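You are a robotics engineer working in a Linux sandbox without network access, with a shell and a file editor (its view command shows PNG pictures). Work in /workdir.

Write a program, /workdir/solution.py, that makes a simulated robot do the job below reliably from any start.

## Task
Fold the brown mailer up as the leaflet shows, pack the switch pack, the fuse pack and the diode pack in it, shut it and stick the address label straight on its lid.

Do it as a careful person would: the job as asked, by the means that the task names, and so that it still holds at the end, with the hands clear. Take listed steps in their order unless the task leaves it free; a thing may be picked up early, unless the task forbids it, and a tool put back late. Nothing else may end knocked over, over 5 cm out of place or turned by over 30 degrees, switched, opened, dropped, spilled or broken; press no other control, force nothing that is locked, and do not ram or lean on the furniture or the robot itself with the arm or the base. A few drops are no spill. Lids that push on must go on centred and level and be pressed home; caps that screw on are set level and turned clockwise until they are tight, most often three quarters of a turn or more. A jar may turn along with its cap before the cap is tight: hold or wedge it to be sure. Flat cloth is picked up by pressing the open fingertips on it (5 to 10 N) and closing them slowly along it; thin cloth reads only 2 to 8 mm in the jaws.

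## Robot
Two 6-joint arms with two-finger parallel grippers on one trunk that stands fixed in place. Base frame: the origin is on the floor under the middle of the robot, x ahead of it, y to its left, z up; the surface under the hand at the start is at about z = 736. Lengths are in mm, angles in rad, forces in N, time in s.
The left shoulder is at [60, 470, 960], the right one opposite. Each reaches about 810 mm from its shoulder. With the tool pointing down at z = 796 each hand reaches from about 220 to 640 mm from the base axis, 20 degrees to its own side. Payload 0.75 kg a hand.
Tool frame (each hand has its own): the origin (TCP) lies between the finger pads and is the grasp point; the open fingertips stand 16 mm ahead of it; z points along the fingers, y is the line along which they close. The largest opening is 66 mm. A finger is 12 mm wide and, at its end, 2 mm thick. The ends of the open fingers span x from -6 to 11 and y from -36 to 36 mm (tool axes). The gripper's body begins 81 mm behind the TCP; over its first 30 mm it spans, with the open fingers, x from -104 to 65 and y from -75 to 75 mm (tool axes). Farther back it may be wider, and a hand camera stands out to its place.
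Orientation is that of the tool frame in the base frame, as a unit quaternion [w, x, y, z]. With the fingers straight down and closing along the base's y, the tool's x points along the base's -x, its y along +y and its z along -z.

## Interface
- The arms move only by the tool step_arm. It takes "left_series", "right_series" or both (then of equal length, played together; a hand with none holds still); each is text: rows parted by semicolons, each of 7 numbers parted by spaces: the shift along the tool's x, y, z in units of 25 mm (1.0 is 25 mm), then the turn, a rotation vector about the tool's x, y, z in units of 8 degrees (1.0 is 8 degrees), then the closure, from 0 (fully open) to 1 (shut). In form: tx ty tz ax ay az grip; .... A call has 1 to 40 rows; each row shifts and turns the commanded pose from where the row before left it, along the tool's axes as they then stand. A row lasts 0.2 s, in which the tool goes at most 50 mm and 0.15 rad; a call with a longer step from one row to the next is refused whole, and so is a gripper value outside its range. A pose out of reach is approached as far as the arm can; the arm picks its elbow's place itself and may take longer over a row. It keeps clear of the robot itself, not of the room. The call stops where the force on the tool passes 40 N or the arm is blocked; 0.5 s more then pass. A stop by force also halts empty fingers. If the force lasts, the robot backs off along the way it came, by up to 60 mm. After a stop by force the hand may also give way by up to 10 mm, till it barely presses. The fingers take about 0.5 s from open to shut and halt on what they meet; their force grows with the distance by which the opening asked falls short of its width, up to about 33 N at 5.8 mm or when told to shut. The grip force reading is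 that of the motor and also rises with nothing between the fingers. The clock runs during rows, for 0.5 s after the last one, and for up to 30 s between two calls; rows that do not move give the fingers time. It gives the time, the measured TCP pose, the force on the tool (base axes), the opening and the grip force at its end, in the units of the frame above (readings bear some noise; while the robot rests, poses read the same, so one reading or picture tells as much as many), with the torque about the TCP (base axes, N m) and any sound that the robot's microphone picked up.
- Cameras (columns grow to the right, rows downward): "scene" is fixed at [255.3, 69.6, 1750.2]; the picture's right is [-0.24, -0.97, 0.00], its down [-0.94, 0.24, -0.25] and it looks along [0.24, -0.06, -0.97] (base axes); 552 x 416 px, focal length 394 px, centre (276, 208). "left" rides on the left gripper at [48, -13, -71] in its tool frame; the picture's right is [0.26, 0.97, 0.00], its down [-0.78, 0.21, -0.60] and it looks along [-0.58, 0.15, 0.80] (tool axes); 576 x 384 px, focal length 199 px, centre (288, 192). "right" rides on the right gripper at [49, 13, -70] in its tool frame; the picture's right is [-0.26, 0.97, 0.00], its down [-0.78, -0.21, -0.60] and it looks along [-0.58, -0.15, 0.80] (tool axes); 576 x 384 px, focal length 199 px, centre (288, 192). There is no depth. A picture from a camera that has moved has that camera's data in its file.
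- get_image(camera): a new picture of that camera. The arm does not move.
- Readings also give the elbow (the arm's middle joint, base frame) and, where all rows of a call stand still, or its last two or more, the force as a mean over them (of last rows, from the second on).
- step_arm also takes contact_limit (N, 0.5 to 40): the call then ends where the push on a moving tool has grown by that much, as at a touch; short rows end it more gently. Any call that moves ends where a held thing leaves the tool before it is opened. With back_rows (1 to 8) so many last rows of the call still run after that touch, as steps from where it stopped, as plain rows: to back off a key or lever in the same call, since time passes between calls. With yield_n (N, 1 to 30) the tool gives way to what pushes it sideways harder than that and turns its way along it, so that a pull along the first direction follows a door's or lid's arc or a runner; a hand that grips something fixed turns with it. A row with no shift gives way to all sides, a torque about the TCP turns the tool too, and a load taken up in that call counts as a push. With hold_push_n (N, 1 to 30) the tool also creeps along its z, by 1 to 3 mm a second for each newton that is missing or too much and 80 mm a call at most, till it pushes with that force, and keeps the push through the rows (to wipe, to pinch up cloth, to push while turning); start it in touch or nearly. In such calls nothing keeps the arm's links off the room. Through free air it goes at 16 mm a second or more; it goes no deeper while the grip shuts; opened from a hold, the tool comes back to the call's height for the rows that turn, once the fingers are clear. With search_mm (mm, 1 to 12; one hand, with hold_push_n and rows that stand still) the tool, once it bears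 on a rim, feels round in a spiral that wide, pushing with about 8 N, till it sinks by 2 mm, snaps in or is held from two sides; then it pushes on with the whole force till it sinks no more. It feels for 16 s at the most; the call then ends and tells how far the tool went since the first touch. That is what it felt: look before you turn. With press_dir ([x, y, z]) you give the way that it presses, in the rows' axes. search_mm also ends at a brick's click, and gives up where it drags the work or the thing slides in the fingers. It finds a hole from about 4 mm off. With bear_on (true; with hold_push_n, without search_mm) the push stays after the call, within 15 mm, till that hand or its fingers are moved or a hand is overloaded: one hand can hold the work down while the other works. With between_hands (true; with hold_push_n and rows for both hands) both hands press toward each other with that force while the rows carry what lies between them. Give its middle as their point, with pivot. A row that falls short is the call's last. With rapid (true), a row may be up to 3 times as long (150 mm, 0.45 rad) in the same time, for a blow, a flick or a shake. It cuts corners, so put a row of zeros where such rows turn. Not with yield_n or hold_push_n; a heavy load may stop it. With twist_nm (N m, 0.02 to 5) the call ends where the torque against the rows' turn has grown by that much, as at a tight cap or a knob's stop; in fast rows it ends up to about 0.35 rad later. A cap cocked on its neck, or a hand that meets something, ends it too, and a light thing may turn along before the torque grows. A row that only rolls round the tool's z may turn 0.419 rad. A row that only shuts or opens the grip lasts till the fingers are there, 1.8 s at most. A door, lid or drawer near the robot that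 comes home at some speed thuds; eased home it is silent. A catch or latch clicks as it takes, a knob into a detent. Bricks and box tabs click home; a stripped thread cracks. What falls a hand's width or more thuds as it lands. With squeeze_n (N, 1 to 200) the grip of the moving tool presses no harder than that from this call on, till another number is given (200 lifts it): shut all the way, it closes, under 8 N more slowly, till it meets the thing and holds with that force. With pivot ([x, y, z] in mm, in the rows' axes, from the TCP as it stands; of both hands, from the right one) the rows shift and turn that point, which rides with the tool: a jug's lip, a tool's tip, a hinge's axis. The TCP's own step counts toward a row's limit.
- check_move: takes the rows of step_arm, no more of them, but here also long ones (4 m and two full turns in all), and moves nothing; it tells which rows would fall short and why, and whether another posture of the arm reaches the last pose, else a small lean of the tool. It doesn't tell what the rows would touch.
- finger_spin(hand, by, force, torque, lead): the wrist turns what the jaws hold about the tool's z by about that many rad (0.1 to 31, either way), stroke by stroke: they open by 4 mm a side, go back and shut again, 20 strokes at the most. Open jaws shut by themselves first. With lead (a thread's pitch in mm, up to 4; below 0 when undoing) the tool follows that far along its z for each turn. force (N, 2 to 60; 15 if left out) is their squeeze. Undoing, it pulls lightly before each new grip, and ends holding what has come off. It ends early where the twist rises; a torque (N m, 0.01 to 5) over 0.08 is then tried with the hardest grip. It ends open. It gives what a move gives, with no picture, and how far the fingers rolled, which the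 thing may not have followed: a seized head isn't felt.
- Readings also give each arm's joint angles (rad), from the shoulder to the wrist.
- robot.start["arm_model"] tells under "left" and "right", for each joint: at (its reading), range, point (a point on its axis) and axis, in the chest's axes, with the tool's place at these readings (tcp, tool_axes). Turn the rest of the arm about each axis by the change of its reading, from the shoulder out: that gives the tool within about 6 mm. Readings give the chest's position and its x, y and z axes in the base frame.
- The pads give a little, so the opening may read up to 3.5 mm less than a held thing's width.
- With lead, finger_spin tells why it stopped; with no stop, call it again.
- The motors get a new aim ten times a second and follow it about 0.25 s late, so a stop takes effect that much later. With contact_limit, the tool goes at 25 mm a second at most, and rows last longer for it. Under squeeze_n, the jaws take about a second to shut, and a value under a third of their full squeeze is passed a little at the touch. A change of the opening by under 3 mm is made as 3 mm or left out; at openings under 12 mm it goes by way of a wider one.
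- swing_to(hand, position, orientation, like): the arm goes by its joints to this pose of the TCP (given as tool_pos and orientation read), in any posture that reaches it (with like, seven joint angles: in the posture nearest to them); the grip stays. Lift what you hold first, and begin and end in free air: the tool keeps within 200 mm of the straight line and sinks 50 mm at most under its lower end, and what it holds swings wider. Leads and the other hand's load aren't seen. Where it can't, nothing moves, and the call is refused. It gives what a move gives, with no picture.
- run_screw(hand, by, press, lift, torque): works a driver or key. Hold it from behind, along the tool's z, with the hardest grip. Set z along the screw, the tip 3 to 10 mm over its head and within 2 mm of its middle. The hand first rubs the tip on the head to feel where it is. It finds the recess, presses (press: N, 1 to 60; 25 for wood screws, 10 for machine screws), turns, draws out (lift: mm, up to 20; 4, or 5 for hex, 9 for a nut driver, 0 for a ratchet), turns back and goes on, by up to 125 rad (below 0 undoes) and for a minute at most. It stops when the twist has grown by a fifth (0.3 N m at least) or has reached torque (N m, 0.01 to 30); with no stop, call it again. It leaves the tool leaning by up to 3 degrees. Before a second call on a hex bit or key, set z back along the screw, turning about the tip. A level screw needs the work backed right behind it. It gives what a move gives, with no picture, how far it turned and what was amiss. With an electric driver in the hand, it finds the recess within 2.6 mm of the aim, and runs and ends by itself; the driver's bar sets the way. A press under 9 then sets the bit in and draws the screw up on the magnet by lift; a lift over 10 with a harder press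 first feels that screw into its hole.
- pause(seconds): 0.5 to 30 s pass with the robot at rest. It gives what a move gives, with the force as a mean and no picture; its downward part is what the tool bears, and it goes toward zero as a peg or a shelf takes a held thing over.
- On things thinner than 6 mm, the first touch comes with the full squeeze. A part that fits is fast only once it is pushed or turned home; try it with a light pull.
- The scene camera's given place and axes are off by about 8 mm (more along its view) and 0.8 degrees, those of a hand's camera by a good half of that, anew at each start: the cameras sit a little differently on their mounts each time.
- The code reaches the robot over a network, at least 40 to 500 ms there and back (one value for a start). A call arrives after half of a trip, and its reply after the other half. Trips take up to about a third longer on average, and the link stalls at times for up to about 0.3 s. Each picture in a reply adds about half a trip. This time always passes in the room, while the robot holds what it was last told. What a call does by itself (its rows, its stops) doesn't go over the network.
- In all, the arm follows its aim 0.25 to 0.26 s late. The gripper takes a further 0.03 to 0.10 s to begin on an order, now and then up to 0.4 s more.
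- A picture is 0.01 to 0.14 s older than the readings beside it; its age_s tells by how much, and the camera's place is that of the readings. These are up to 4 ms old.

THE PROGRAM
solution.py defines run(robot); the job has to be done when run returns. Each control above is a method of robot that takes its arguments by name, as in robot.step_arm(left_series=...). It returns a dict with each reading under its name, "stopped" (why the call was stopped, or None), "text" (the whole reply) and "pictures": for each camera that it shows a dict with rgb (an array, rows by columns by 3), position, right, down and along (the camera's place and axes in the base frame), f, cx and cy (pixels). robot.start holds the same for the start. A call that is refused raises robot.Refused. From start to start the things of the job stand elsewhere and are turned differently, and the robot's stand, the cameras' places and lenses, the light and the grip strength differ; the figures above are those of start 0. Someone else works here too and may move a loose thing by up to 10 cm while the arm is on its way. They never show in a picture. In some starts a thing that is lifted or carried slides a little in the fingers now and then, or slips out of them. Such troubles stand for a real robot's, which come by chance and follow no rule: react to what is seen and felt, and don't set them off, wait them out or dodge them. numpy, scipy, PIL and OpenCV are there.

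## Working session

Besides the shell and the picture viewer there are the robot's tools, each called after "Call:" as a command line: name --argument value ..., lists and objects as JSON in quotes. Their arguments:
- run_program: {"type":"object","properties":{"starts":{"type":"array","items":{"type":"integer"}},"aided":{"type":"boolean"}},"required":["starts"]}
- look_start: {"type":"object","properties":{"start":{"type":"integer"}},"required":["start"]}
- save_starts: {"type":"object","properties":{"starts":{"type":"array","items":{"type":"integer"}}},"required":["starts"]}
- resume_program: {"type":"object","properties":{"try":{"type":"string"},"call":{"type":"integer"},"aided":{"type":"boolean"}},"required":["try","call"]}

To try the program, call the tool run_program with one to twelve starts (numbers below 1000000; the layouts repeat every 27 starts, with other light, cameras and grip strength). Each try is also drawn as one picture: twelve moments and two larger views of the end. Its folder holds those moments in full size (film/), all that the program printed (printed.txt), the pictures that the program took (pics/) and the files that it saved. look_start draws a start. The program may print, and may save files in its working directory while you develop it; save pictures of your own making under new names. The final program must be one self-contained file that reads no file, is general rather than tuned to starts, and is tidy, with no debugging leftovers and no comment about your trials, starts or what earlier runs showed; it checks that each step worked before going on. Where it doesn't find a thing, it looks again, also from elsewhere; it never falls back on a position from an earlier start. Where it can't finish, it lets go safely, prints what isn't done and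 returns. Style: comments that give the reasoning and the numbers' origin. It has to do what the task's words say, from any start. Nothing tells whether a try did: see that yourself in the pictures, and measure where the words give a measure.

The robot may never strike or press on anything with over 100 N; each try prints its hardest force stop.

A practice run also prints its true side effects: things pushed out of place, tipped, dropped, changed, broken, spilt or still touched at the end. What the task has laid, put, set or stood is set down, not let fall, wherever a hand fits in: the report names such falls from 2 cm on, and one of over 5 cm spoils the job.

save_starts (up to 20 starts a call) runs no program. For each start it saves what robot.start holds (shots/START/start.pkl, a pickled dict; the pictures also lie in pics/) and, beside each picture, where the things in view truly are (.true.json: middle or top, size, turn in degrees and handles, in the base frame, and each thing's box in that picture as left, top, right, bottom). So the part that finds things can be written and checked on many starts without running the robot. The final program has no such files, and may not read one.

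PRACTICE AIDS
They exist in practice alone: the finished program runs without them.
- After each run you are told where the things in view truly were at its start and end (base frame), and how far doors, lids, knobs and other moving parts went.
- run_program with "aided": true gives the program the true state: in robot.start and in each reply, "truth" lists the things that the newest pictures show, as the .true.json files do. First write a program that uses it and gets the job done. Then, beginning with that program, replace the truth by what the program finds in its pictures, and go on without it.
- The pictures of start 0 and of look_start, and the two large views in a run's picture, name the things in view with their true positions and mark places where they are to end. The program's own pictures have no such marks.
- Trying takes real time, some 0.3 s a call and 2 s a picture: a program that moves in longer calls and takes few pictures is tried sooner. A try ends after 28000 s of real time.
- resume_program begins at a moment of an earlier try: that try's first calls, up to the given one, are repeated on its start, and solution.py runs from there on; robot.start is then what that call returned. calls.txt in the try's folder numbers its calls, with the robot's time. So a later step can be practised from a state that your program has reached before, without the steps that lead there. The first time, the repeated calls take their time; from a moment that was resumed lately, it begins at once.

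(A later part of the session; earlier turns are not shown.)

```bash
cd /workdir && cp -r mock mock_old && cat > dev/realrooms.py <<'E'
"""use the calibrated states of real runs as mock rooms"""
import glob,shutil,gzip,pickle
o={}
for d in sorted(glob.glob('/workdir/runs/1*')):
    f=sorted(glob.glob(d+'/state_*.gz'),key=lambda f:int(f.split('_')[-1][:-3]))
    if f and int(f[0].split('_')[-1][:-3])<62: o[int(d.split('start')[1])%27]=f[0]
for k,f in o.items():
    st=pickle.load(gzip.open(f)); st['truth']={}; pickle.dump(st,gzip.open(f'/workdir/mock/{k}.gz','wb',1))
print(sorted(o))
E
python3 dev/realrooms.py; cat >> dev/hooks.py <<'E'
trace(Packer,'carry_over',lambda b,r,n,s,e:INFO.append(f"{n[0]}{s.anchor[:2,3].astype(int).tolist()}>{e.anchor[:2,3].astype(int).tolist()}".replace(' ','')))
E
sed -i 's/lambda b,r,n,s,t,k:INFO.append(f"{.lift. if k else .draw.}{SPY.n}")/lambda b,r,n,*a:INFO.append(f"new{SPY.n}" if r else "none")/' dev/hooks.py; time ./all.sh x_first 3 5 9 19 15 20 21 23; for s in 3 5 9 19 15 20 21 23; do echo; echo "== $s"; cut -c1-150 /tmp/mock/$s/log.txt | tail -8; done
```

```text
[1, 2, 3, 4, 5, 6, 7, 9, 19]
3:FAIL[g:2756 < make_room:2455 < work:2649 < main:2842 < run:2788 TypeError('<lambda>() takes 6 positional arguments but 8 were given')] 5:FAIL[g:2756 < make_room:2455 < work:2649 < main:2842 < run:2788 TypeError('<lambda>() takes 6 positional arguments but 8 were given')] 9:FAIL[g:2756 < make_room:2455 < work:2649 < main:2842 < run:2788 TypeError('<lambda>() takes 6 positional arguments but 8 were given')] 19:FAIL[g:2756 < make_room:2455 < work:2649 < main:2842 < run:2788 TypeError('<lambda>() takes 6 positional arguments but 8 were given')] 15:FAIL[g:2756 < make_room:2455 < work:2649 < main:2842 < run:2788 TypeError('<lambda>() takes 6 positional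 arguments but 8 were given')] 20:FAIL[g:2756 < make_room:2455 < work:2649 < main:2842 < run:2788 TypeError('<lambda>() takes 6 positional arguments but 8 were given')] 21:FAIL[g:2756 < make_room:2455 < work:2649 < main:2842 < run:2788 TypeError('<lambda>() takes 6 positional arguments but 8 were given')] 23:FAIL[g:2756 < make_room:2455 < work:2649 < main:2842 < run:2788 TypeError('<lambda>() takes 6 positional arguments but 8 were given')] 
== 3
52 115s g:2756 < make_room:2455 < work:2649 < main:2842 < run:2788 TypeError('<lambda>() takes 6 positional arguments but 8 were given')

== 5
53 108s g:2756 < make_room:2455 < work:2649 < main:2842 < run:2788 TypeError('<lambda>() takes 6 positional arguments but 8 were given')

== 9
51 112s g:2756 < make_room:2455 < work:2649 < main:2842 < run:2788 TypeError('<lambda>() takes 6 positional arguments but 8 were given')

== 19
51 109s g:2756 < make_room:2455 < work:2649 < main:2842 < run:2788 TypeError('<lambda>() takes 6 positional arguments but 8 were given')

== 15
51 106s g:2756 < make_room:2455 < work:2649 < main:2842 < run:2788 TypeError('<lambda>() takes 6 positional arguments but 8 were given')

== 20
51 106s g:2756 < make_room:2455 < work:2649 < main:2842 < run:2788 TypeError('<lambda>() takes 6 positional arguments but 8 were given')

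== 21
51 106s g:2756 < make_room:2455 < work:2649 < main:2842 < run:2788 TypeError('<lambda>() takes 6 positional arguments but 8 were given')

== 23
51 106s g:2756 < make_room:2455 < work:2649 < main:2842 < run:2788 TypeError('<lambda>() takes 6 positional arguments but 8 were given')
real	0m6.463s
user	0m11.606s
sys	0m0.855s
```

```bash
cd /workdir && sed -i "/^trace(Packer,'new_place'/d" dev/hooks.py && cat >> dev/hooks.py <<'E'
trace(Packer,'draw_out',lambda b,r,*a:INFO.append(f'draw{SPY.n}'))
def _room(b,f=Job.make_room):
    INFO[:]=[]
    try: f(b)
    finally: log('FOLD room',*INFO)
Job.make_room=_room
E
time ./all.sh x_first 3 5 9 19 15 20 21 23; for s in 3 5 9 19 15 20 21 23; do echo; echo "== $s"; grep -e FOLD -e SETB /tmp/mock/$s/log.txt | cut -c1-150 | tail -8; done
```

```text
3:FAIL[g:2756 < make_room:2455 < _room:2764 < work:2649 < main:2848 < run:2794 TypeError('<lambda>() takes 6 positional arguments but 8 were given')] 5:FAIL[g:2756 < make_room:2455 < _room:2764 < work:2649 < main:2848 < run:2794 TypeError('<lambda>() takes 6 positional arguments but 8 were given')] 9:FAIL[g:2756 < make_room:2455 < _room:2764 < work:2649 < main:2848 < run:2794 TypeError('<lambda>() takes 6 positional arguments but 8 were given')] 19:FAIL[g:2756 < make_room:2455 < _room:2764 < work:2649 < main:2848 < run:2794 TypeError('<lambda>() takes 6 positional arguments but 8 were given')] 15:FAIL[g:2756 < make_room:2455 < _room:2764 < work:2649 < main:2848 < run:2794 TypeError('<lambda>() takes 6 positional arguments but 8 were given')] 20:FAIL[g:2756 < make_room:2455 < _room:2764 < work:2649 < main:2848 < run:2794 TypeError('<lambda>() takes 6 positional arguments but 8 were given')] 21:FAIL[g:2756 < make_room:2455 < _room:2764 < work:2649 < main:2848 < run:2794 TypeError('<lambda>()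 takes 6 positional arguments but 8 were given')] 23:FAIL[g:2756 < make_room:2455 < _room:2764 < work:2649 < main:2848 < run:2794 TypeError('<lambda>() takes 6 positional arguments but 8 were given')] 
== 3
52 115s FOLD room

== 5
53 108s FOLD room

== 9
51 112s FOLD room

== 19
51 109s FOLD room

== 15
51 106s FOLD room

== 20
51 106s FOLD room

== 21
51 106s FOLD room

== 23
51 106s FOLD room
real	0m6.689s
user	0m11.925s
sys	0m1.006s
```

```bash
cd /workdir && sed -i "/^trace(Packer,'new_place'/d" dev/aid.py; time ./all.sh x_first 3 5 9 19 15 20 21 23 | cut -c1-400; for s in 3 5 9 19 15 20 21 23; do echo "== $s"; grep -e FOLD -e SETB /tmp/mock/$s/log.txt | cut -c1-150 | tail -8; done
```

```text
3:d3t0s0 5:d2t0s0 9:d5t0s0 19:d2t0s0 15:d3t0s0 20:d2t0s0 21:d3t0s0 23:d2t0s0 
== 3
62 141s FOLD room pick58l f[309,144]>[381,278]
94 239s FOLD 62 lift lid D D @82 > 
115 287s FOLD 94 tip blank up D @106 > 
127 331s FOLD 115 front wall @116 > 
== 5
72 161s FOLD room pick59l s[357,45]>[480,233] pick68l f[453,117]>[420,176]
102 237s FOLD 72 lift lid d D @90 > 
112 260s FOLD 102 tip blank up @103 > 
124 303s FOLD 112 front wall @113 > 
== 9
61 139s FOLD room pick57l d[318,54]>[250,125]
98 236s FOLD 61 lift lid D D D @86 > 
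126 302s FOLD 98 tip blank up D D @117 > 
138 347s FOLD 126 front wall @127 > 
== 19
70 185s FOLD room pick57l d[429,33]>[614,112] pick66l s[504,96]>[512,144]
93 249s FOLD 70 lift lid D @81 > 
112 288s FOLD 93 tip blank up d @103 > 
124 333s FOLD 112 front wall @113 > 
== 15
70 164s FOLD room pick57l d[355,-29]>[588,141] pick66l s[288,96]>[516,130]
100 241s FOLD 70 lift lid d D @88 > 
119 286s FOLD 100 tip blank up d @110 > 
131 331s FOLD 119 front wall @120 > 
== 20
79 184s FOLD room pick57r s[325,-56]>[300,-560] pick66l f[424,-11]>[609,85] pick75l d[343,75]>[278,121]
100 243s FOLD 79 lift lid D @88 > 
118 280s FOLD 100 tip blank up d @109 > 
129 319s FOLD 118 front wall @119 > 
== 21
70 158s FOLD room pick57l s[421,-6]>[516,88] pick66l d[300,-19]>[315,59]
107 248s FOLD 70 lift lid D D D @95 > 
117 271s FOLD 107 tip blank up @108 > 
129 315s FOLD 117 front wall @118 > 
== 23
70 168s FOLD room pick57l d[383,-25]>[462,83] pick66l s[385,97]>[387,144]
105 255s FOLD 70 lift lid D D @93 > 
115 277s FOLD 105 tip blank up @106 > 
127 319s FOLD 115 front wall @116 > 
real	1m1.074s
user	1m54.654s
sys	0m2.591s
```

```bash
cd /workdir && python3 - <<'E'
exec(open('dev/ed.py').read())
sub('80',"worth = (remoteness(spots) > least) & (self","worth = (remoteness(spots) > least) & (spots[:, 1, 3] > WORK_CENTRE[1]) & (self")
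sub('80',"least=distance + 45","least=distance + 55")
E
(P=1 ./all.sh x_job > /tmp/all1.txt 2>&1 &) ; sleep 5; python3 build.py dev/aid.py dev/x_first.py
```

```text
(no output)
```

Call:
run_program --starts '[15,20,21,23,25]' --aided true

```text
start 15: the program crashed; ended at 632 s after 349 calls; force stops 0; side effects: none; picture: runs/105_start15/film.png
truly, at the start (base frame, mm): brown mailer middle [416.0, -266.0, 732.0], turned -137.0 degrees; switch pack middle [288.0, 96.0, 739.0], turned -41.0 degrees; brown mailer inside top [418.0, -268.0, 734.0], turned -137.0 degrees; fuse pack middle [432.0, 160.0, 739.0], turned -66.0 degrees; diode pack middle [355.0, -29.0, 739.0], turned -125.0 degrees; address label middle [516.0, -33.0, 806.0], turned -67.0 degrees; brown mailer front wall middle [359.0, -205.0, 732.0], turned to 0.0 degrees (shut 90.0, open 0.0); brown mailer right front ear middle [285.0, -277.0, 732.0], turned to -0.0 degrees (shut 90.0, open 0.0); brown mailer right outer wall middle [332.0, -344.0, 732.0], turned to -0.0 degrees (shut 90.0, open 0.0); brown mailer right wall top middle [307.0, -368.0, 732.0], turned to -0.0 degrees (shut 90.0, open 0.0); brown mailer right back ear middle [397.0, -395.0, 732.0], turned to 0.0 degrees (shut 90.0, open 0.0); brown mailer back wall middle [473.0, -326.0, 732.0], turned to -0.0 degrees (shut 90.0, open 0.0); brown mailer right inner wall middle [282.0, -392.0, 732.0], turned to -0.0 degrees (shut 90.0, open 0.0); brown mailer left front ear middle [434.0, -136.0, 732.0], turned to -0.0 degrees (shut 90.0, open 0.0); brown mailer left outer wall middle [499.0, -187.0, 732.0], turned to -0.0 degrees (shut 90.0, open 0.0); brown mailer left back ear middle [546.0, -255.0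, 732.0], turned to 0.0 degrees (shut 90.0, open 0.0)
truly, at the end (base frame, mm): brown mailer middle [287.0, -169.0, 732.0], turned -139.0 degrees; switch pack middle [508.0, 148.0, 739.0], turned -65.0 degrees; brown mailer inside top [290.0, -172.0, 734.0], turned -139.0 degrees; fuse pack middle [432.0, 160.0, 739.0], turned -66.0 degrees; diode pack middle [643.0, 144.0, 739.0], turned -43.0 degrees; address label middle [516.0, -33.0, 806.0], turned -67.0 degrees; brown mailer lid middle [396.0, -292.0, 732.0], turned to -0.0 degrees (shut 90.0, open 0.0); brown mailer right lid wing middle [325.0, -355.0, 732.0], turned to -0.0 degrees (shut 90.0, open 0.0); brown mailer tuck flap middle [447.0, -351.0, 732.0], turned to 0.0 degrees (shut 90.0, open 0.0); brown mailer left outer wall middle [373.0, -93.0, 732.0], turned to 0.0 degrees (shut 90.0, open 0.0); brown mailer left wall top middle [399.0, -70.0, 732.0], turned to 0.0 degrees (shut 90.0, open 0.0); brown mailer left back ear middle [418.0, -162.0, 732.0], turned to 0.0 degrees (shut 90.0, open 0.0); brown mailer left front ear middle [310.0, -40.0, 732.0], turned to 0.0 degrees (shut 90.0, open 0.0); brown mailer back wall middle [342.0, -232.0, 732.0], turned to -0.0 degrees (shut 90.0, open 0.0); brown mailer right back ear middle [264.0, -298.0, 732.0], turned to 0.0 degrees (shut 90.0, open 0.0); brown mailer left inner wall middle [425.0, -48.0, 732.0], turned to -0.0 degrees (shut 90.0, open 0.0)
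truly, parts that move: brown mailer front wall turns from 90 (shut) to 0 (open) degrees: 0 at the start, 0 to 0 on the way, 0 at the end; brown mailer right front ear turns from 90 (shut) to 0 (open) degrees: -0 at the start, -0 to -0 on the way, 0 at the end; brown mailer right outer wall turns from 90 (shut) to 0 (open) degrees: -0 at the start, -0 to -0 on the way, -0 at the end; brown mailer right wall top turns from 90 (shut) to 0 (open) degrees: -0 at the start, -0 to -0 on the way, -0 at the end; brown mailer right back ear turns from 90 (shut) to 0 (open) degrees: 0 at the start, 0 to 0.1 on the way, 0 at the end; brown mailer back wall turns from 90 (shut) to 0 (open) degrees: -0 at the start, -0 to -0 on the way, -0 at the end; brown mailer right inner wall turns from 90 (shut) to 0 (open) degrees: -0 at the start, -0 to -0 on the way, -0 at the end; brown mailer left front ear turns from 90 (shut) to 0 (open) degrees: -0 at the start, -0.1 to -0 on the way, 0 at the end
test

start 20: the program crashed; ended at 748 s after 356 calls; force stops 0; side effects: none; picture: runs/105_start20/film.png
truly, at the start (base frame, mm): brown mailer middle [334.0, -262.0, 738.0], turned -116.0 degrees; switch pack middle [325.0, -56.0, 744.0], turned -101.0 degrees; brown mailer inside top [338.0, -263.0, 739.0], turned -116.0 degrees; fuse pack middle [424.0, -11.0, 744.0], turned 173.0 degrees; diode pack middle [343.0, 75.0, 744.0], turned 162.0 degrees; address label middle [498.0, -41.0, 811.0], turned -98.0 degrees; brown mailer back wall middle [409.0, -297.0, 738.0], turned to -0.0 degrees (shut 90.0, open 0.0); brown mailer right back ear middle [364.0, -389.0, 738.0], turned to 0.0 degrees (shut 90.0, open 0.0); brown mailer right lid wing middle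 [441.0, -418.0, 738.0], turned to 0.0 degrees (shut 90.0, open 0.0); brown mailer lid middle [483.0, -332.0, 738.0], turned to -0.0 degrees (shut 90.0, open 0.0); brown mailer right outer wall middle [285.0, -365.0, 738.0], turned to -0.0 degrees (shut 90.0, open 0.0); brown mailer tuck flap middle [553.0, -366.0, 738.0], turned to -0.0 degrees (shut 90.0, open 0.0); brown mailer right wall top middle [270.0, -397.0, 738.0], turned to -0.0 degrees (shut 90.0, open 0.0); brown mailer left back ear middle [452.0, -204.0, 738.0], turned to 0.0 degrees (shut 90.0, open 0.0); brown mailer left lid wing middle [523.0, -247.0, 738.0], turned to 0.0 degrees (shut 90.0, open 0.0); brown mailer right inner wall middle [255.0, -427.0, 738.0], turned to -0.0 degrees (shut 90.0, open 0.0)
truly, at the end (base frame, mm): brown mailer middle [328.0, -202.0, 764.0], turned -119.0 degrees; switch pack middle [539.0, 108.0, 744.0], turned -71.0 degrees; brown mailer inside top [331.0, -204.0, 763.0], turned -119.0 degrees; fuse pack middle [440.0, 116.0, 744.0], turned -155.0 degrees; diode pack middle [279.0, 125.0, 744.0], turned 160.0 degrees; address label middle [498.0, -41.0, 811.0], turned -98.0 degrees; brown mailer left front ear middle [316.0, -78.0, 805.0], turned to 0.4 degrees (shut 90.0, open 0.0); brown mailer left outer wall middle [384.0, -102.0, 764.0], turned to 0.0 degrees (shut 90.0, open 0.0); brown mailer left wall top middle [401.0, -71.0, 764.0], turned to -0.0 degrees (shut 90.0, open 0.0); brown mailer right outer wall middle [271.0, -303.0, 764.0], turned to -0.0 degrees (shut 90.0, open 0.0); brown mailer back wall middle [394.0, -239.0, 738.0], turned to 29.5 degrees (shut 90.0, open 0.0); brown mailer front wall middle [265.0, -167.0, 805.0], turned to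 0.5 degrees (shut 90.0, open 0.0); brown mailer right back ear middle [343.0, -328.0, 738.0], turned to 0.0 degrees (shut 90.0, open 0.0); brown mailer left inner wall middle [417.0, -42.0, 764.0], turned to 0.0 degrees (shut 90.0, open 0.0); brown mailer right front ear middle [216.0, -257.0, 805.0], turned to 0.0 degrees (shut 90.0, open 0.0); brown mailer right wall top middle [255.0, -333.0, 764.0], turned to 0.1 degrees (shut 90.0, open 0.0)
truly, parts that move: brown mailer back wall turns from 90 (shut) to 0 (open) degrees: -0 at the start, -0 to 69.1 on the way, 29.5 at the end; brown mailer right back ear turns from 90 (shut) to 0 (open) degrees: 0 at the start, 0 to 0 on the way, 0 at the end; brown mailer right lid wing turns from 90 (shut) to 0 (open) degrees: 0 at the start, -0.1 to 0 on the way, 0 at the end; brown mailer lid turns from 90 (shut) to 0 (open) degrees: -0 at the start, -0 to 36.8 on the way, 12.7 at the end; brown mailer right outer wall turns from 90 (shut) to 0 (open) degrees: -0 at the start, -0 to -0 on the way, -0 at the end; brown mailer tuck flap turns from 90 (shut) to 0 (open) degrees: -0 at the start, -5.7 to 0.4 on the way, 0.4 at the end; brown mailer right wall top turns from 90 (shut) to 0 (open) degrees: -0 at the start, -0 to 0.1 on the way, 0.1 at the end; brown mailer left back ear turns from 90 (shut) to 0 (open) degrees: 0 at the start, 0 to 0.1 on the way, 0.1 at the end
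solution.py:1859: RuntimeWarning: Mean of empty slice.
  postures = self.viewpoints(arm, rim.mean(0), (190, 340), 60, (35, 70))
  ret = um.true_divide(
test

start 21: the program crashed; ended at 466 s after 257 calls; force stops 0; side effects: none; picture: runs/105_start21/film.png
truly, at the start (base frame, mm): brown mailer middle [472.0, -243.0, 744.0], turned 144.0 degrees; switch pack middle [421.0, -6.0, 750.0], turned 16.0 degrees; brown mailer inside top [470.0, -246.0, 745.0], turned 144.0 degrees; fuse pack middle [387.0, 105.0, 750.0], turned -13.0 degrees; diode pack middle [300.0, -19.0, 750.0], turned -39.0 degrees; address label middle [576.0, -11.0, 818.0], turned -114.0 degrees; brown mailer right inner wall middle [324.0, -134.0, 744.0], turned to -0.0 degrees (shut 90.0, open 0.0); brown mailer back wall middle [423.0, -310.0, 744.0], turned to -0.0 degrees (shut 90.0, open 0.0); brown mailer right front ear middle [438.0, -116.0, 744.0], turned to -0.0 degrees (shut 90.0, open 0.0); brown mailer lid middle [375.0, -375.0, 744.0], turned to -0.0 degrees (shut 90.0, open 0.0); brown mailer right lid wing middle [298.0, -319.0, 744.0], turned to 0.0 degrees (shut 90.0, open 0.0); brown mailer right back ear middle [341.0, -248.0, 744.0], turned to 0.0 degrees (shut 90.0, open 0.0); brown mailer right wall top middle [351.0, -154.0, 744.0], turned to -0.0 degrees (shut 90.0, open 0.0); brown mailer tuck flap middle [329.0, -438.0, 744.0], turned to -0.0 degrees (shut 90.0, open 0.0); brown mailer left lid wing middle [451.0, -432.0, 744.0], turned to 0.0 degrees (shut 90.0, open 0.0); brown mailer right outer wall middle [379.0, -175.0, 744.0], turned to -0.0 degrees (shut 90.0, open 0.0)
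truly, at the end (base frame, mm): brown mailer middle [425.0, -231.0, 744.0], turned -163.0 degrees; switch pack middle [536.0, 84.0, 750.0], turned -11.0 degrees; brown mailer inside top [426.0, -235.0, 745.0], turned -163.0 degrees; fuse pack middle [387.0, 105.0, 750.0], turned -13.0 degrees; diode pack middle [311.0, 55.0, 750.0], turned 48.0 degrees; address label middle [576.0, -11.0, 818.0], turned -114.0 degrees; brown mailer right front ear middle [310.0, -207.0, 773.0], turned to -1.8 degrees (shut 90.0, open 0.0); brown mailer front wall middle [409.0, -178.0, 775.0], turned to 82.7 degrees (shut 90.0, open 0.0); brown mailer right outer wall middle [314.0, -264.0, 745.0], turned to 2.7 degrees (shut 90.0, open 0.0); brown mailer right back ear middle [348.0, -334.0, 760.0], turned to 0.4 degrees (shut 90.0, open 0.0); brown mailer right lid wing middle [375.0, -384.0, 821.0], turned to 32.9 degrees (shut 90.0, open 0.0); brown mailer right wall top middle [281.0, -274.0, 747.0], turned to -0.0 degrees (shut 90.0, open 0.0); brown mailer back wall middle [447.0, -306.0, 761.0], turned to 32.8 degrees (shut 90.0, open 0.0); brown mailer lid middle [465.0, -366.0, 812.0], turned to 10.6 degrees (shut 90.0, open 0.0); brown mailer right inner wall middle [248.0, -284.0, 748.0], turned to -0.0 degrees (shut 90.0, open 0.0); brown mailer left front ear middle [507.0, -149.0, 773.0], turned to -1.1 degrees (shut 90.0, open 0.0)
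truly, parts that move: brown mailer right inner wall turns from 90 (shut) to 0 (open) degrees: -0 at the start, -0 to 0.1 on the way, -0 at the end; brown mailer back wall turns from 90 (shut) to 0 (open) degrees: -0 at the start, -0 to 79.8 on the way, 32.8 at the end; brown mailer right front ear turns from 90 (shut) to 0 (open) degrees: -0 at the start, -8 to 1.3 on the way, -1.8 at the end; brown mailer lid turns from 90 (shut) to 0 (open) degrees: -0 at the start, -0 to 26.8 on the way, 10.6 at the end; brown mailer right lid wing turns from 90 (shut) to 0 (open) degrees: 0 at the start, 0 to 36.5 on the way, 32.9 at the end; brown mailer right back ear turns from 90 (shut) to 0 (open) degrees: 0 at the start, -1.4 to 1 on the way, 0.4 at the end; brown mailer right wall top turns from 90 (shut) to 0 (open) degrees: -0 at the start, -0.1 to 0.3 on the way, -0 at the end; brown mailer tuck flap turns from 90 (shut) to 0 (open) degrees: -0 at the start, -55.1 to -0 on the way, -21.8 at the end
solution.py:1859: RuntimeWarning: Mean of empty slice.
  postures = self.viewpoints(arm, rim.mean(0), (190, 340), 60, (35, 70))
  ret = um.true_divide(
test

start 23: the program crashed; ended at 628 s after 391 calls; force stops 0; side effects: none; picture: runs/105_start23/film.png
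truly, at the start (base frame, mm): brown mailer middle [606.0, -180.0, 751.0], turned -66.0 degrees; switch pack middle [385.0, 97.0, 757.0], turned 58.0 degrees; brown mailer inside top [610.0, -178.0, 752.0], turned -66.0 degrees; fuse pack middle [453.0, 189.0, 757.0], turned -57.0 degrees; diode pack middle [383.0, -25.0, 757.0], turned 25.0 degrees; address label middle [527.0, 185.0, 825.0], turned -72.0 degrees; brown mailer left front ear middle [490.0, -120.0, 751.0], turned to -0.0 degrees (shut 90.0, open 0.0); brown mailer front wall middle [531.0, -214.0, 751.0], turned to 0.0 degrees (shut 90.0, open 0.0); brown mailer left outer wall middle [559.0, -75.0, 751.0], turned to -0.0 degrees (shut 90.0, open 0.0); brown mailer left wall top middle [545.0, -43.0, 751.0], turned to -0.0 degrees (shut 90.0, open 0.0); brown mailer left inner wall middle [531.0, -12.0, 751.0], turned to -0.0 degrees (shut 90.0, open 0.0); brown mailer right front ear middle [574.0, -307.0, 751.0], turned to -0.0 degrees (shut 90.0, open 0.0); brown mailer left back ear middle [639.0, -53.0, 751.0], turned to 0.0 degrees (shut 90.0, open 0.0); label feeder middle [584.0, 204.0, 787.0], turned -72.0 degrees; brown mailer right outer wall middle [654.0, -285.0, 751.0], turned to -0.0 degrees (shut 90.0, open 0.0); brown mailer back wall middle [682.0, -146.0, 751.0], turned to -0.0 degrees (shut 90.0, open 0.0)
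truly, at the end (base frame, mm): brown mailer middle [480.0, -100.0, 751.0], turned -138.0 degrees; switch pack middle [385.0, 97.0, 757.0], turned 58.0 degrees; brown mailer inside top [482.0, -103.0, 752.0], turned -138.0 degrees; fuse pack middle [453.0, 189.0, 757.0], turned -57.0 degrees; diode pack middle [468.0, 101.0, 757.0], turned 38.0 degrees; address label middle [527.0, 185.0, 825.0], turned -72.0 degrees; brown mailer right lid wing middle [518.0, -286.0, 751.0], turned to 0.0 degrees (shut 90.0, open 0.0); brown mailer lid middle [589.0, -223.0, 751.0], turned to 0.0 degrees (shut 90.0, open 0.0); brown mailer right back ear middle [457.0, -229.0, 751.0], turned to 0.0 degrees (shut 90.0, open 0.0); brown mailer back wall middle [535.0, -162.0, 751.0], turned to -0.0 degrees (shut 90.0, open 0.0); brown mailer tuck flap middle [640.0, -281.0, 751.0], turned to 0.1 degrees (shut 90.0, open 0.0); brown mailer left back ear middle [611.0, -93.0, 751.0], turned to 0.0 degrees (shut 90.0, open 0.0); brown mailer left outer wall middle [566.0, -24.0, 751.0], turned to 0.0 degrees (shut 90.0, open 0.0); brown mailer left wall top middle [592.0, 0.0, 751.0], turned to -0.0 degrees (shut 90.0, open 0.0); brown mailer left lid wing middle [660.0, -160.0, 751.0], turned to 0.0 degrees (shut 90.0, open 0.0); brown mailer right outer wall middle [394.0, -176.0, 751.0], turned to 0.0 degrees (shut 90.0, open 0.0)
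truly, parts that move: brown mailer left front ear turns from 90 (shut) to 0 (open) degrees: -0 at the start, -0 to -0 on the way, 0 at the end; brown mailer front wall turns from 90 (shut) to 0 (open) degrees: 0 at the start, 0 to 0 on the way, 0 at the end; brown mailer left outer wall turns from 90 (shut) to 0 (open) degrees: -0 at the start, -0 to -0 on the way, 0 at the end; brown mailer left wall top turns from 90 (shut) to 0 (open) degrees: -0 at the start, -0.1 to -0 on the way, -0 at the end; brown mailer left inner wall turns from 90 (shut) to 0 (open) degrees: -0 at the start, -0 to 0.1 on the way, 0 at the end; brown mailer right front ear turns from 90 (shut) to 0 (open) degrees: -0 at the start, -0 to -0 on the way, 0 at the end; brown mailer left back ear turns from 90 (shut) to 0 (open) degrees: 0 at the start, 0 to 0 on the way, 0 at the end; brown mailer right outer wall turns from 90 (shut) to 0 (open) degrees: -0 at the start, -0 to -0 on the way, 0 at the end
test

start 25: the program crashed; ended at 563 s after 295 calls; force stops 0; side effects: none; picture: runs/105_start25/film.png
truly, at the start (base frame, mm): brown mailer middle [320.0, -148.0, 744.0], turned -125.0 degrees; switch pack middle [350.0, 159.0, 750.0], turned 124.0 degrees; brown mailer inside top [323.0, -151.0, 745.0], turned -125.0 degrees; fuse pack middle [327.0, 74.0, 750.0], turned -149.0 degrees; diode pack middle [540.0, -33.0, 750.0], turned 64.0 degrees; address label middle [482.0, 125.0, 818.0], turned -111.0 degrees; brown mailer front wall middle [252.0, -101.0, 744.0], turned to 0.0 degrees (shut 90.0, open 0.0); brown mailer left front ear middle [312.0, -18.0, 744.0], turned to -0.0 degrees (shut 90.0, open 0.0); label feeder middle [538.0, 104.0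, 780.0], turned -111.0 degrees; brown mailer left inner wall middle [425.0, 2.0, 744.0], turned to -0.0 degrees (shut 90.0, open 0.0); brown mailer right front ear middle [194.0, -185.0, 744.0], turned to -0.0 degrees (shut 90.0, open 0.0); brown mailer left wall top middle [406.0, -26.0, 744.0], turned to -0.0 degrees (shut 90.0, open 0.0); brown mailer right outer wall middle [253.0, -242.0, 744.0], turned to -0.0 degrees (shut 90.0, open 0.0); brown mailer left outer wall middle [386.0, -54.0, 744.0], turned to -0.0 degrees (shut 90.0, open 0.0); brown mailer back wall middle [388.0, -196.0, 744.0], turned to -0.0 degrees (shut 90.0, open 0.0); brown mailer right wall top middle [233.0, -271.0, 744.0], turned to -0.0 degrees (shut 90.0, open 0.0)
truly, at the end (base frame, mm): brown mailer middle [313.0, -141.0, 744.0], turned -125.0 degrees; switch pack middle [350.0, 159.0, 750.0], turned 124.0 degrees; brown mailer inside top [316.0, -143.0, 745.0], turned -125.0 degrees; fuse pack middle [327.0, 74.0, 750.0], turned -149.0 degrees; diode pack middle [617.0, -71.0, 750.0], turned 45.0 degrees; address label middle [482.0, 125.0, 818.0], turned -111.0 degrees; brown mailer lid middle [447.0, -236.0, 744.0], turned to -0.0 degrees (shut 90.0, open 0.0); brown mailer tuck flap middle [510.0, -281.0, 744.0], turned to 0.0 degrees (shut 90.0, open 0.0); brown mailer right lid wing middle [392.0, -314.0, 744.0], turned to -0.0 degrees (shut 90.0, open 0.0); brown mailer left back ear middle [439.0, -105.0, 744.0], turned to 0.0 degrees (shut 90.0, open 0.0); brown mailer back wall middle [381.0, -189.0, 744.0], turned to 0.0 degrees (shut 90.0, open 0.0); brown mailer left outer wall middle [379.0, -47.0, 744.0], turned to 0.0 degrees (shut 90.0, open 0.0); brown mailer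 left wall top middle [400.0, -19.0, 744.0], turned to -0.0 degrees (shut 90.0, open 0.0); brown mailer right back ear middle [320.0, -272.0, 744.0], turned to 0.0 degrees (shut 90.0, open 0.0); brown mailer left lid wing middle [502.0, -159.0, 744.0], turned to 0.0 degrees (shut 90.0, open 0.0); brown mailer left front ear middle [306.0, -10.0, 744.0], turned to 0.0 degrees (shut 90.0, open 0.0)
truly, parts that move: brown mailer front wall turns from 90 (shut) to 0 (open) degrees: 0 at the start, 0 to 0 on the way, 0 at the end; brown mailer left front ear turns from 90 (shut) to 0 (open) degrees: -0 at the start, -0 to -0 on the way, 0 at the end; brown mailer left inner wall turns from 90 (shut) to 0 (open) degrees: -0 at the start, -0 to -0 on the way, -0 at the end; brown mailer right front ear turns from 90 (shut) to 0 (open) degrees: -0 at the start, -0 to -0 on the way, 0 at the end; brown mailer left wall top turns from 90 (shut) to 0 (open) degrees: -0 at the start, -0 to -0 on the way, -0 at the end; brown mailer right outer wall turns from 90 (shut) to 0 (open) degrees: -0 at the start, -0 to -0 on the way, 0 at the end; brown mailer left outer wall turns from 90 (shut) to 0 (open) degrees: -0 at the start, -0 to -0 on the way, 0 at the end; brown mailer back wall turns from 90 (shut) to 0 (open) degrees: -0 at the start, -0 to -0 on the way, 0 at the end
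test
```

```bash
cd /workdir; W=330 ./j.sh 105; cat /tmp/all1.txt
```

```text
== 105_start15
room pick59l d[357,-30]>[645,139] pick69l s[291,96]>[513,142]
74 lift lid d D @119 > 
144 260s SETBACK it has not worked.
151 lift lid @155 > 
185 331s SETBACK it has not worked.
192 lift lid @196 > 
223 400s SETBACK it has not worked.
230 lift lid @234 > 
267 476s SETBACK it has not worked.
274 lift lid @278 > 
305 546s SETBACK it has not worked.
312 lift lid @316 > 
342 614s SETBACK it has not worked.
349 632s count:2661 < work:2647 < main:2847 < run:2794 GiveUp('6 tries to lift the lid have failed')
== 105_start20
room pick58l s[324,-57]>[539,105] pick68l f[423,-12]>[440,112] pick78l d[342,75]>[278,126]
83 lift lid D @112 > 
143 319s SETBACK it has not worked.
199 424s perform B8 lid12 Lw3|B-0 lid3
150 lift lid D @175 > 
204 431s SETBACK it has not worked.
236 504s perform B7 lid19|lid37 tuck-6 Lw10|B2 lid11 tuck-1|B25 lid29 Lw14|B69|B53 lid22 Lw11|B33 lid16
211 lift lid @215 ERR241[Lw-10] > B33 lid16 Lw10
313 623s perform tip30 T30
241 tip blank up d D D @307 > tip30
314 front wall > 
314 623s SETBACK there is no place on the table where the arms can do this.
321 front wall > 
321 640s SETBACK there is no place on the table where the arms can do this.
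328 662s recover ERR328[lid-10 Lw-9]
328 front wall > 
328 662s SETBACK there is no place on the table where the arms can do this.
335 front wall > 
335 684s SETBACK there is no place on the table where the arms can do this.
342 front wall > 
342 706s SETBACK there is no place on the table where the arms can do this.
349 front wall > 
349 726s SETBACK there is no place on the table where the arms can do this.
356 746s count:2661 < work:2647 < main:2847 < run:2794 GiveUp('6 tries to fold the front wall have failed')
== 105_start21
room pick58l s[420,-3]>[535,84] pick70l d[300,-18]>[311,56]
163 283s perform B6 lid15 Rw4|B-0 lid10 Rw0|B34 lid25 tuck-55 Rw36|B10 lid10 Rw34|tuck-29|B14 Ro-4 tip18 T18
75 lift lid D D D @142 ERR168[lid-19 tuck+28 Ro-14 Rw-33] > B14 lid12 tuck-28 Ro14 Rw33
168 292s SETBACK it has not worked.
175 310s recover ERR175[lid-17 tuck+25 Ro-14]
199 357s perform B8|B17 lid18 tuck-43|B30|B13 lid13 tuck-29|B48 lid27 tuck-22|B80|B36 lid14
175 lift lid @179 > B36 tuck-22
230 415s perform tip23 T23|lid10 tuck-12 tip38 T38|tuck-22 tip33 T33
204 tip blank up d @223 ERR231[B+8 tuck+19 Ro-15] > tip33
252 459s perform F4 T31|F66 RFe-7 tip0|F114 Ro6|F138 LFe-3|F95 RFe-3 Ro3|F83
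231 front wall @234 ERR257[tuck+19] > F83 Ro3 tip0
257 465s DONE 546s real
== 105_start23
52 98s fit_arms 20 sightings
room pick61l d[378,-21]>[464,105]
66 lift lid D D D D @155 > 
183 266s SETBACK it has not worked.
190 lift lid @194 > 
220 334s SETBACK it has not worked.
227 lift lid @231 > 
263 405s SETBACK it has not worked.
270 lift lid @274 > 
311 483s SETBACK it has not worked.
318 lift lid @322 > 
348 547s SETBACK it has not worked.
355 lift lid @359 > 
384 610s SETBACK it has not worked.
391 628s count:2661 < work:2647 < main:2847 < run:2794 GiveUp('6 tries to lift the lid have failed')
== 105_start25
room pick58r d[543,-33]>[619,-72]
63 lift lid @67 > 
93 190s SETBACK it has not worked.
100 lift lid @104 > 
129 259s SETBACK it has not worked.
136 lift lid @140 > 
169 332s SETBACK it has not worked.
176 lift lid @180 > 
209 405s SETBACK it has not worked.
216 lift lid @220 > 
248 475s SETBACK it has not worked.
255 lift lid @259 > 
288 545s SETBACK it has not worked.
295 563s count:2661 < work:2647 < main:2847 < run:2794 GiveUp('6 tries to lift the lid have failed')
```

```bash
cd /workdir && pkill -f all.sh; pkill -f xargs; pkill -f mock.py; cp /tmp/src_104/55_strokes.py /tmp/src_104/70_folding.py src/ && python3 dev/realrooms.py && python3 - <<'E'
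exec(open('dev/ed.py').read())
sub('90','''    yield Step('lift the lid', lift_lid, {'back wall': 44, 'lid': 0}, past({'back wall': 24}))
    yield Step('tip the blank up', tip_up, {'bottom': 44}, lambda shape: shape.slope('front wall') > 22)
''','''    yield Step('tip the blank up', tip_up, {'bottom': 38, 'back wall': 38, 'front wall': 8}, lambda shape: shape.slope('front wall') > 22)
''')
sub('55','''def pressing(shape, spots, variants=(), push=-18 * Z):''','''def pressing(shape, spots, variants=(), push=-18 * Z, elevations=(43, 54, 68)):''')
sub('55','''    return Stroke(shape, all_ways(spots, ALL_ROUND[::2], (43, 54, 68), UPPER_ROLLS), keys_for, variants)''','''    return Stroke(shape, all_ways(spots, ALL_ROUND[::2], elevations, UPPER_ROLLS), keys_for, variants)''')
sub('70','''(-50, -25, 25, 50), first''','''(-68, -48, -25, 25, 48, 68), first''')
sub('70','''pressing(shape, on_card((10, 35, 60), (70, 78)), [last], -18 * Z - 4 * Y)]''','''pressing(shape, on_card((15, 45, 70), (74, 90)) + on_card((95, 112), [74]), [last], -18 * Z - 4 * Y, (22, 32, 43, 56))]''')
sub('60','''[np.isin(NAMES, names)[EDGE_PANEL] & (EDGE_HINGE < 0)]''','''[np.isin(NAMES, sum(map(carried_by, names), []))[EDGE_PANEL] & (EDGE_HINGE < 0)]''')
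E
grep -n "def carried_by" -A6 src/20_mailer.py; python3 build.py; cd dev; cat > t15.py <<'E'
from why2 import *
def last(run):
    f=sorted(glob.glob(f'/workdir/runs/{run}/state_*.gz'),key=lambda f:int(f.split('_')[-1][:-3]))[1]
    st=pickle.load(gzip.open(f)); r=Room.__new__(Room); r.__dict__.update(st['room']); r.put_packs(st['rest']['things']); A=[]
    for d in st['arms']: a=Arm.__new__(Arm); a.__dict__.update(d); A.append(a)
    return r,A
if __name__=='__main__':
  B=[last(f'105_start{k}') for k in (15,20,21,23,25)]+[bench(k) for k in (19,9,6,3)]
  for n,sh,t in tasks(list(map(int,sys.argv[1:]))): print(f'{n[-20:]:20}',count(sh,t,B),[len(k.ways.cost) for k in t.strokes],flush=True)
E
time python3 t15.py 0 1 3 4 5 6 7 8 9 10 11 12 13 14; python3 rooms.py 15 20 21 23 25 6 1 2
```

```text
[1, 2, 3, 4, 5, 6, 7, 9, 15, 19, 20, 21, 23, 25]
77:def carried_by(name):
78-    """The panel and all that hang on it."""
79-    return [name] + [n for child in NAMES if PANELS[child].parent == name for n in carried_by(child)]
80-
81-
82-def edge_samples(spacing=4.0):
83-    """Points along every panel's outline: their panel, place and outward normal."""
tip the blank up     11  0 22 66 26  1  6 19 33 [150, 304]
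fold the front wall  99  0 99 99 99 70  9 99 12 [50]
fold the back wall   99 21 99 99 99 76 20 99 42 [560, 264]
d the right back ear 99 20 47 32 40 17 11 15 81 [21, 34]
e the right wall top 99 49 99 54 99 99 57 38 79 [65, 44]
 the right front ear 99 99 99 99 99 99 88 72 99 [157, 34]
et the right side up 99 64 99 23 60 87 36 31 62 [305, 41]
ll the right side in 99 14 13 21  4 31  0  4 21 [56, 21]
 the right side home 99 99 99 99 99 99 99 99 99 [78]
ld the left back ear 99 99 99 84 99 99 90 99 99 [13, 28]
se the left wall top 99 99 99 99 99 99 99 99 99 [65, 45]
d the left front ear 99 99 99 99 99 99 99 99 99 [65, 28]
oll the left side in 99 67 99 36 99 99 47 79 93 [28, 38]
s the left side home 99 99 99 99 99 99 99 99 99 [78]
real	5m28.925s
user	4m58.589s
sys	0m31.147s
```

View /workdir/v/s.png

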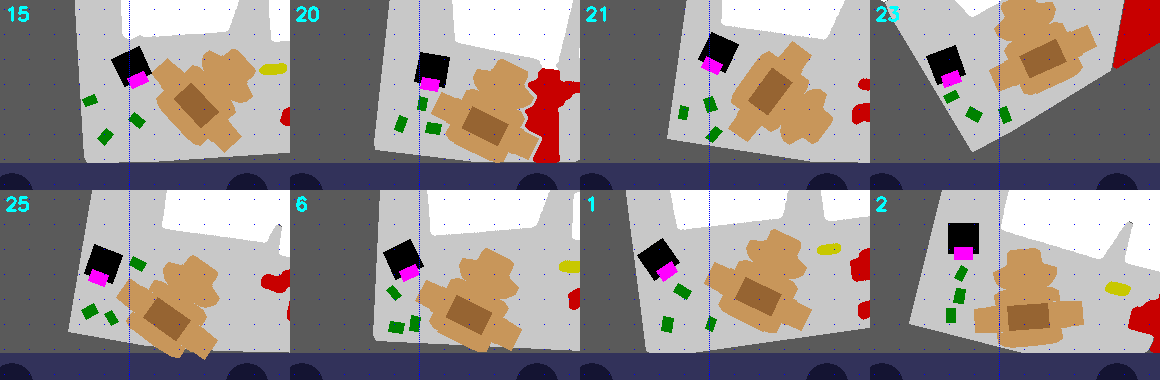

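```bash
cd /workdir && python3 dev/sheet.py 3 0.8 $(for d in 105_start20 103_start9 103_start19 103_start3 103_start5 105_start25; do ls runs/$d/pics/*scene.png | sed -n 3p; done)
```

```text
(no output)
```

View /workdir/v/s.png

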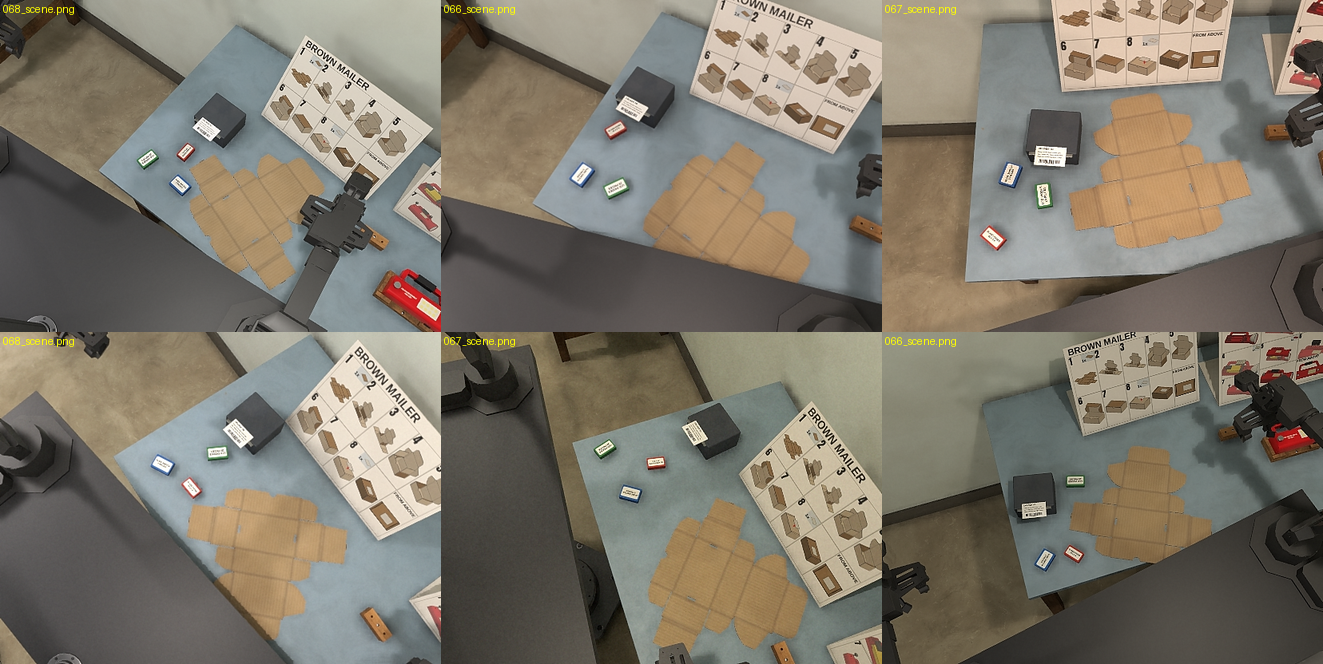

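```bash
cd /workdir && grep -n "PARKED" src/*.py | cut -c1-170; sed -n 20,40p src/35_arms.py; python3 - <<'E'
import sys; sys.path[:0]=['dev']
from feas import *
import pickle
r,A=bench(20)
for j in (0,-.6): print(A[1].tool(PARKED+[j,0,0,0,0,0])[:3,3])
import glob,json
P=np.array([json.load(open(sorted(glob.glob(d+'/pics/*scene.json'))[0]))['position'] for d in glob.glob('shots/*')]); print(len(P),P.min(0),P.max(0))
E
```

```text
src/60_bench.py:6:PARKED = np.array([0.0, -0.09, 1.78, 0.0, 1.45, 0.0])
src/60_bench.py:90:        self.travel({arm: (PARKED, OPEN) for arm in arms or self.rig.arms})
src/65_handling.py:27:        self.travel({**{arm: (PARKED, OPEN) for arm in self.rig.arms},
src/80_fetching.py:51:        self.travel({arm: (arm.solve(first.tool), first.gap), rig.other(arm): (PARKED, OPEN)})
src/80_fetching.py:122:        self.travel({arm: (arm.solve(self.keys(start)[0].tool), 0), self.rig.other(arm): (PARKED, OPEN)})
src/80_fetching.py:163:                self.travel({arm: (posture, OPEN), self.rig.other(arm): (PARKED, OPEN)})
src/90_job.py:111:        self.rig.move(*[Path(arm).through(joint_line(arm.q, PARKED)) for arm in self.rig.arms])
# What a hand carries, how it holds it, and how wide that is between the fingers.
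Load = namedtuple('Load', 'name grip width origin')
FULL_SQUEEZE = 200


class Arm:
    """One arm.  Its joint angles are the true ones: the readings plus their calibrated errors."""

    def __init__(self, name, reply):
        self.name, self.shoulder, self.reply = name, SHOULDER[name], reply
        self.nominal_mount = inverse(self.reported()) @ camera_pose(reply['pictures'][name])
        self.set_errors(np.zeros(18))
        self.sent = self.reported()
        self.habits = np.zeros((2, 6))  # this arm's own extra sag and friction, as shares of the usual friction
        self.load = None
        self.restart()

    def set_errors(self, errors):
        """Errors of the joints' zeros, of the camera's mount and of the arm's foot, six each."""
        self.zero = errors[:6]
        self.mount = self.nominal_mount @ nudge(errors[6:12])
[ 330.99732269 -469.2725007  1028.63133286]
[ 283.72107157 -622.12273558 1028.71839093]
32 [ -76.1 -467.7 1703.4] [ 508.9  193.7 2082.4]
```

```bash
cd /workdir && python3 - <<'E'
exec(open('dev/ed.py').read())
sub('60','''# With these joints a hand hangs in front of its shoulder, out of the scene camera's way.
PARKED = np.array([0.0, -0.09, 1.78, 0.0, 1.45, 0.0])
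''','')
sub('35','''FULL_SQUEEZE = 200
''','''FULL_SQUEEZE = 200
# With these joints a hand hangs high, near its shoulder, where it hides no part of the work from the scene camera.
PARKED = {name: np.array([swing, -0.09, 1.78, 0.0, 1.45, 0.0]) for name, swing in (('left', 0.0), ('right', -0.6))}
''')
sub('35','''    def set_errors(self, errors):''','''    @property
    def parked(self):
        return PARKED[self.name], OPEN

    def set_errors(self, errors):''')
sub('60','{arm: (PARKED, OPEN) for','{arm: arm.parked for')
sub('65','''        self.travel({**{arm: (PARKED, OPEN) for arm in self.rig.arms},
                     **{arm: (arm.solve(key.tool), key.gap) for arm, key in firsts.items()}})''','''        self.deploy({arm: (arm.solve(key.tool), key.gap) for arm, key in firsts.items()})''')
sub('60','''    def park(self, *arms):''','''    def deploy(self, goals):
        """The same, but an arm without a goal is parked."""
        self.travel({arm: goals.get(arm, arm.parked) for arm in self.rig.arms})

    def park(self, *arms):''')
sub('80',"self.travel({arm: (arm.solve(first.tool), first.gap), rig.other(arm): (PARKED, OPEN)})","self.deploy({arm: (arm.solve(first.tool), first.gap)})")
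sub('80',"self.travel({arm: (arm.solve(self.keys(start)[0].tool), 0), self.rig.other(arm): (PARKED, OPEN)})","self.deploy({arm: (arm.solve(self.keys(start)[0].tool), 0)})")
sub('80',"self.travel({arm: (posture, OPEN), self.rig.other(arm): (PARKED, OPEN)})","self.deploy({arm: (posture, OPEN)})")
sub('90',"joint_line(arm.q, PARKED)","joint_line(arm.q, PARKED[arm.name])")
import os; os.system('python3 build.py')
import sys; sys.path[:0]=['dev']
from feas import *
st=pickle.load(gzip.open('mock/20.gz')); r=Room.__new__(Room); r.__dict__.update(st['room'])
for l in ('things','large things','leaflets'):
    m=(r.layers[l][0]==0)&~((r.places[...,1]>-575)&(r.places[...,0]<565)); r.layers[l]=(r.distances(m),r.layers[l][1])
st['room']=r.__dict__; pickle.dump(st,gzip.open('mock/20.gz','wb',1))
E
(./all.sh x_job 20 19 9 15 21 25 6 3 23 1 > /tmp/all1.txt 2>&1; cat /tmp/all1.txt)
```

```text
20:FAIL[count:2665 < work:2651 < main:2846 < run:2798 GiveUp('6 tries to tip the blank up have failed')] 19:FAIL[_amin:47 < new_place:2439 < fetch:2398 < deliver:2502 < deliver:2837 < work:2653 < main:2846 < run:2798 ValueError('zero-size array to reduction opera] 9:FAIL[_amin:47 < new_place:2439 < fetch:2398 < deliver:2502 < deliver:2837 < work:2653 < main:2846 < run:2798 ValueError('zero-size array to reduction opera] 15:FAIL[_amin:47 < new_place:2439 < fetch:2398 < deliver:2502 < deliver:2837 < work:2653 < main:2846 < run:2798 ValueError('zero-size array to reduction opera] 21:FAIL[_amin:47 < new_place:2439 < fetch:2398 < deliver:2502 < deliver:2837 < work:2653 < main:2846 < run:2798 ValueError('zero-size array to reduction opera] 25:FAIL[_amin:47 < new_place:2439 < fetch:2398 < deliver:2502 < deliver:2837 < work:2653 < main:2846 < run:2798 ValueError('zero-size array to reduction opera] 6:FAIL[_amin:47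 < new_place:2439 < fetch:2398 < deliver:2502 < deliver:2837 < work:2653 < main:2846 < run:2798 ValueError('zero-size array to reduction opera] 3:FAIL[_amin:47 < new_place:2439 < fetch:2398 < deliver:2502 < deliver:2837 < work:2653 < main:2846 < run:2798 ValueError('zero-size array to reduction opera] 23:FAIL[_amin:47 < new_place:2439 < fetch:2398 < deliver:2502 < deliver:2837 < work:2653 < main:2846 < run:2798 ValueError('zero-size array to reduction opera] 1:FAIL[_amin:47 < new_place:2439 < fetch:2398 < deliver:2502 < deliver:2837 < work:2653 < main:2846 < run:2798 ValueError('zero-size array to reduction opera] 
```

```bash
cd /workdir && grep -n "FINGER_TAPER\s*=\|^def hand_balls" -A1 src/30*.py | head; python3 - <<'E'
import lib; from lib import *
import re,inspect
src=inspect.getsource(lib.stow_pack)
for k,lim in ((1.2,52),(1.2,50),(1.5,50),(2,50)):
  exec(src.replace('-1.2 * max(x + width / 2 - 52, 0)',f'-{k} * np.sign(x) * max(abs(x) + width / 2 - {lim}, 0)'),lib.__dict__)
  print(k,lim)
  for n,opts in (('switch pack',[(-28,-28,0),(-32,-32,0),(-32,-32,3)]),('fuse pack',[(14,2,8)]),('diode pack',[(34,34,8),(38,36,8),(41,37,8),(43,37,8)])):
    for o in opts:
        PACK_PLACES[n]=o; w=lib.stow_pack(n,pack_grips(),None).strokes[0].ways; print('  ',n[0],o,len(w.cost),w.cost.min(initial=99).round(1),end=';')
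  print()
E
```

```text
20:FINGER_TAPER = 0.38  # how much thicker a finger gets per mm from its tip
21-
--
63:def hand_balls(gap):
64-    """Balls (x, y, z, radius in the tool frame) that fill the hand at this opening."""
1.2 52
   s (-28, -28, 0) 6 3.6;   s (-32, -32, 0) 0 99.0;   s (-32, -32, 3) 0 99.0;   f (14, 2, 8) 18 1.8;   d (34, 34, 8) 10 3.7;   d (38, 36, 8) 10 3.5;   d (41, 37, 8) 12 3.6;   d (43, 37, 8) 8 3.6;
1.2 50
   s (-28, -28, 0) 6 3.6;   s (-32, -32, 0) 6 4.3;   s (-32, -32, 3) 8 3.7;   f (14, 2, 8) 18 1.8;   d (34, 34, 8) 16 2.5;   d (38, 36, 8) 16 3.0;   d (41, 37, 8) 10 3.0;   d (43, 37, 8) 10 3.0;
1.5 50
   s (-28, -28, 0) 6 3.6;   s (-32, -32, 0) 6 3.9;   s (-32, -32, 3) 10 3.3;   f (14, 2, 8) 18 1.8;   d (34, 34, 8) 16 2.1;   d (38, 36, 8) 16 3.0;   d (41, 37, 8) 10 3.0;   d (43, 37, 8) 8 3.0;
2 50
   s (-28, -28, 0) 6 3.6;   s (-32, -32, 0) 8 3.3;   s (-32, -32, 3) 10 3.0;   f (14, 2, 8) 18 1.8;   d (34, 34, 8) 16 2.5;   d (38, 36, 8) 10 3.0;   d (41, 37, 8) 8 3.0;   d (43, 37, 8) 6 3.2;
```

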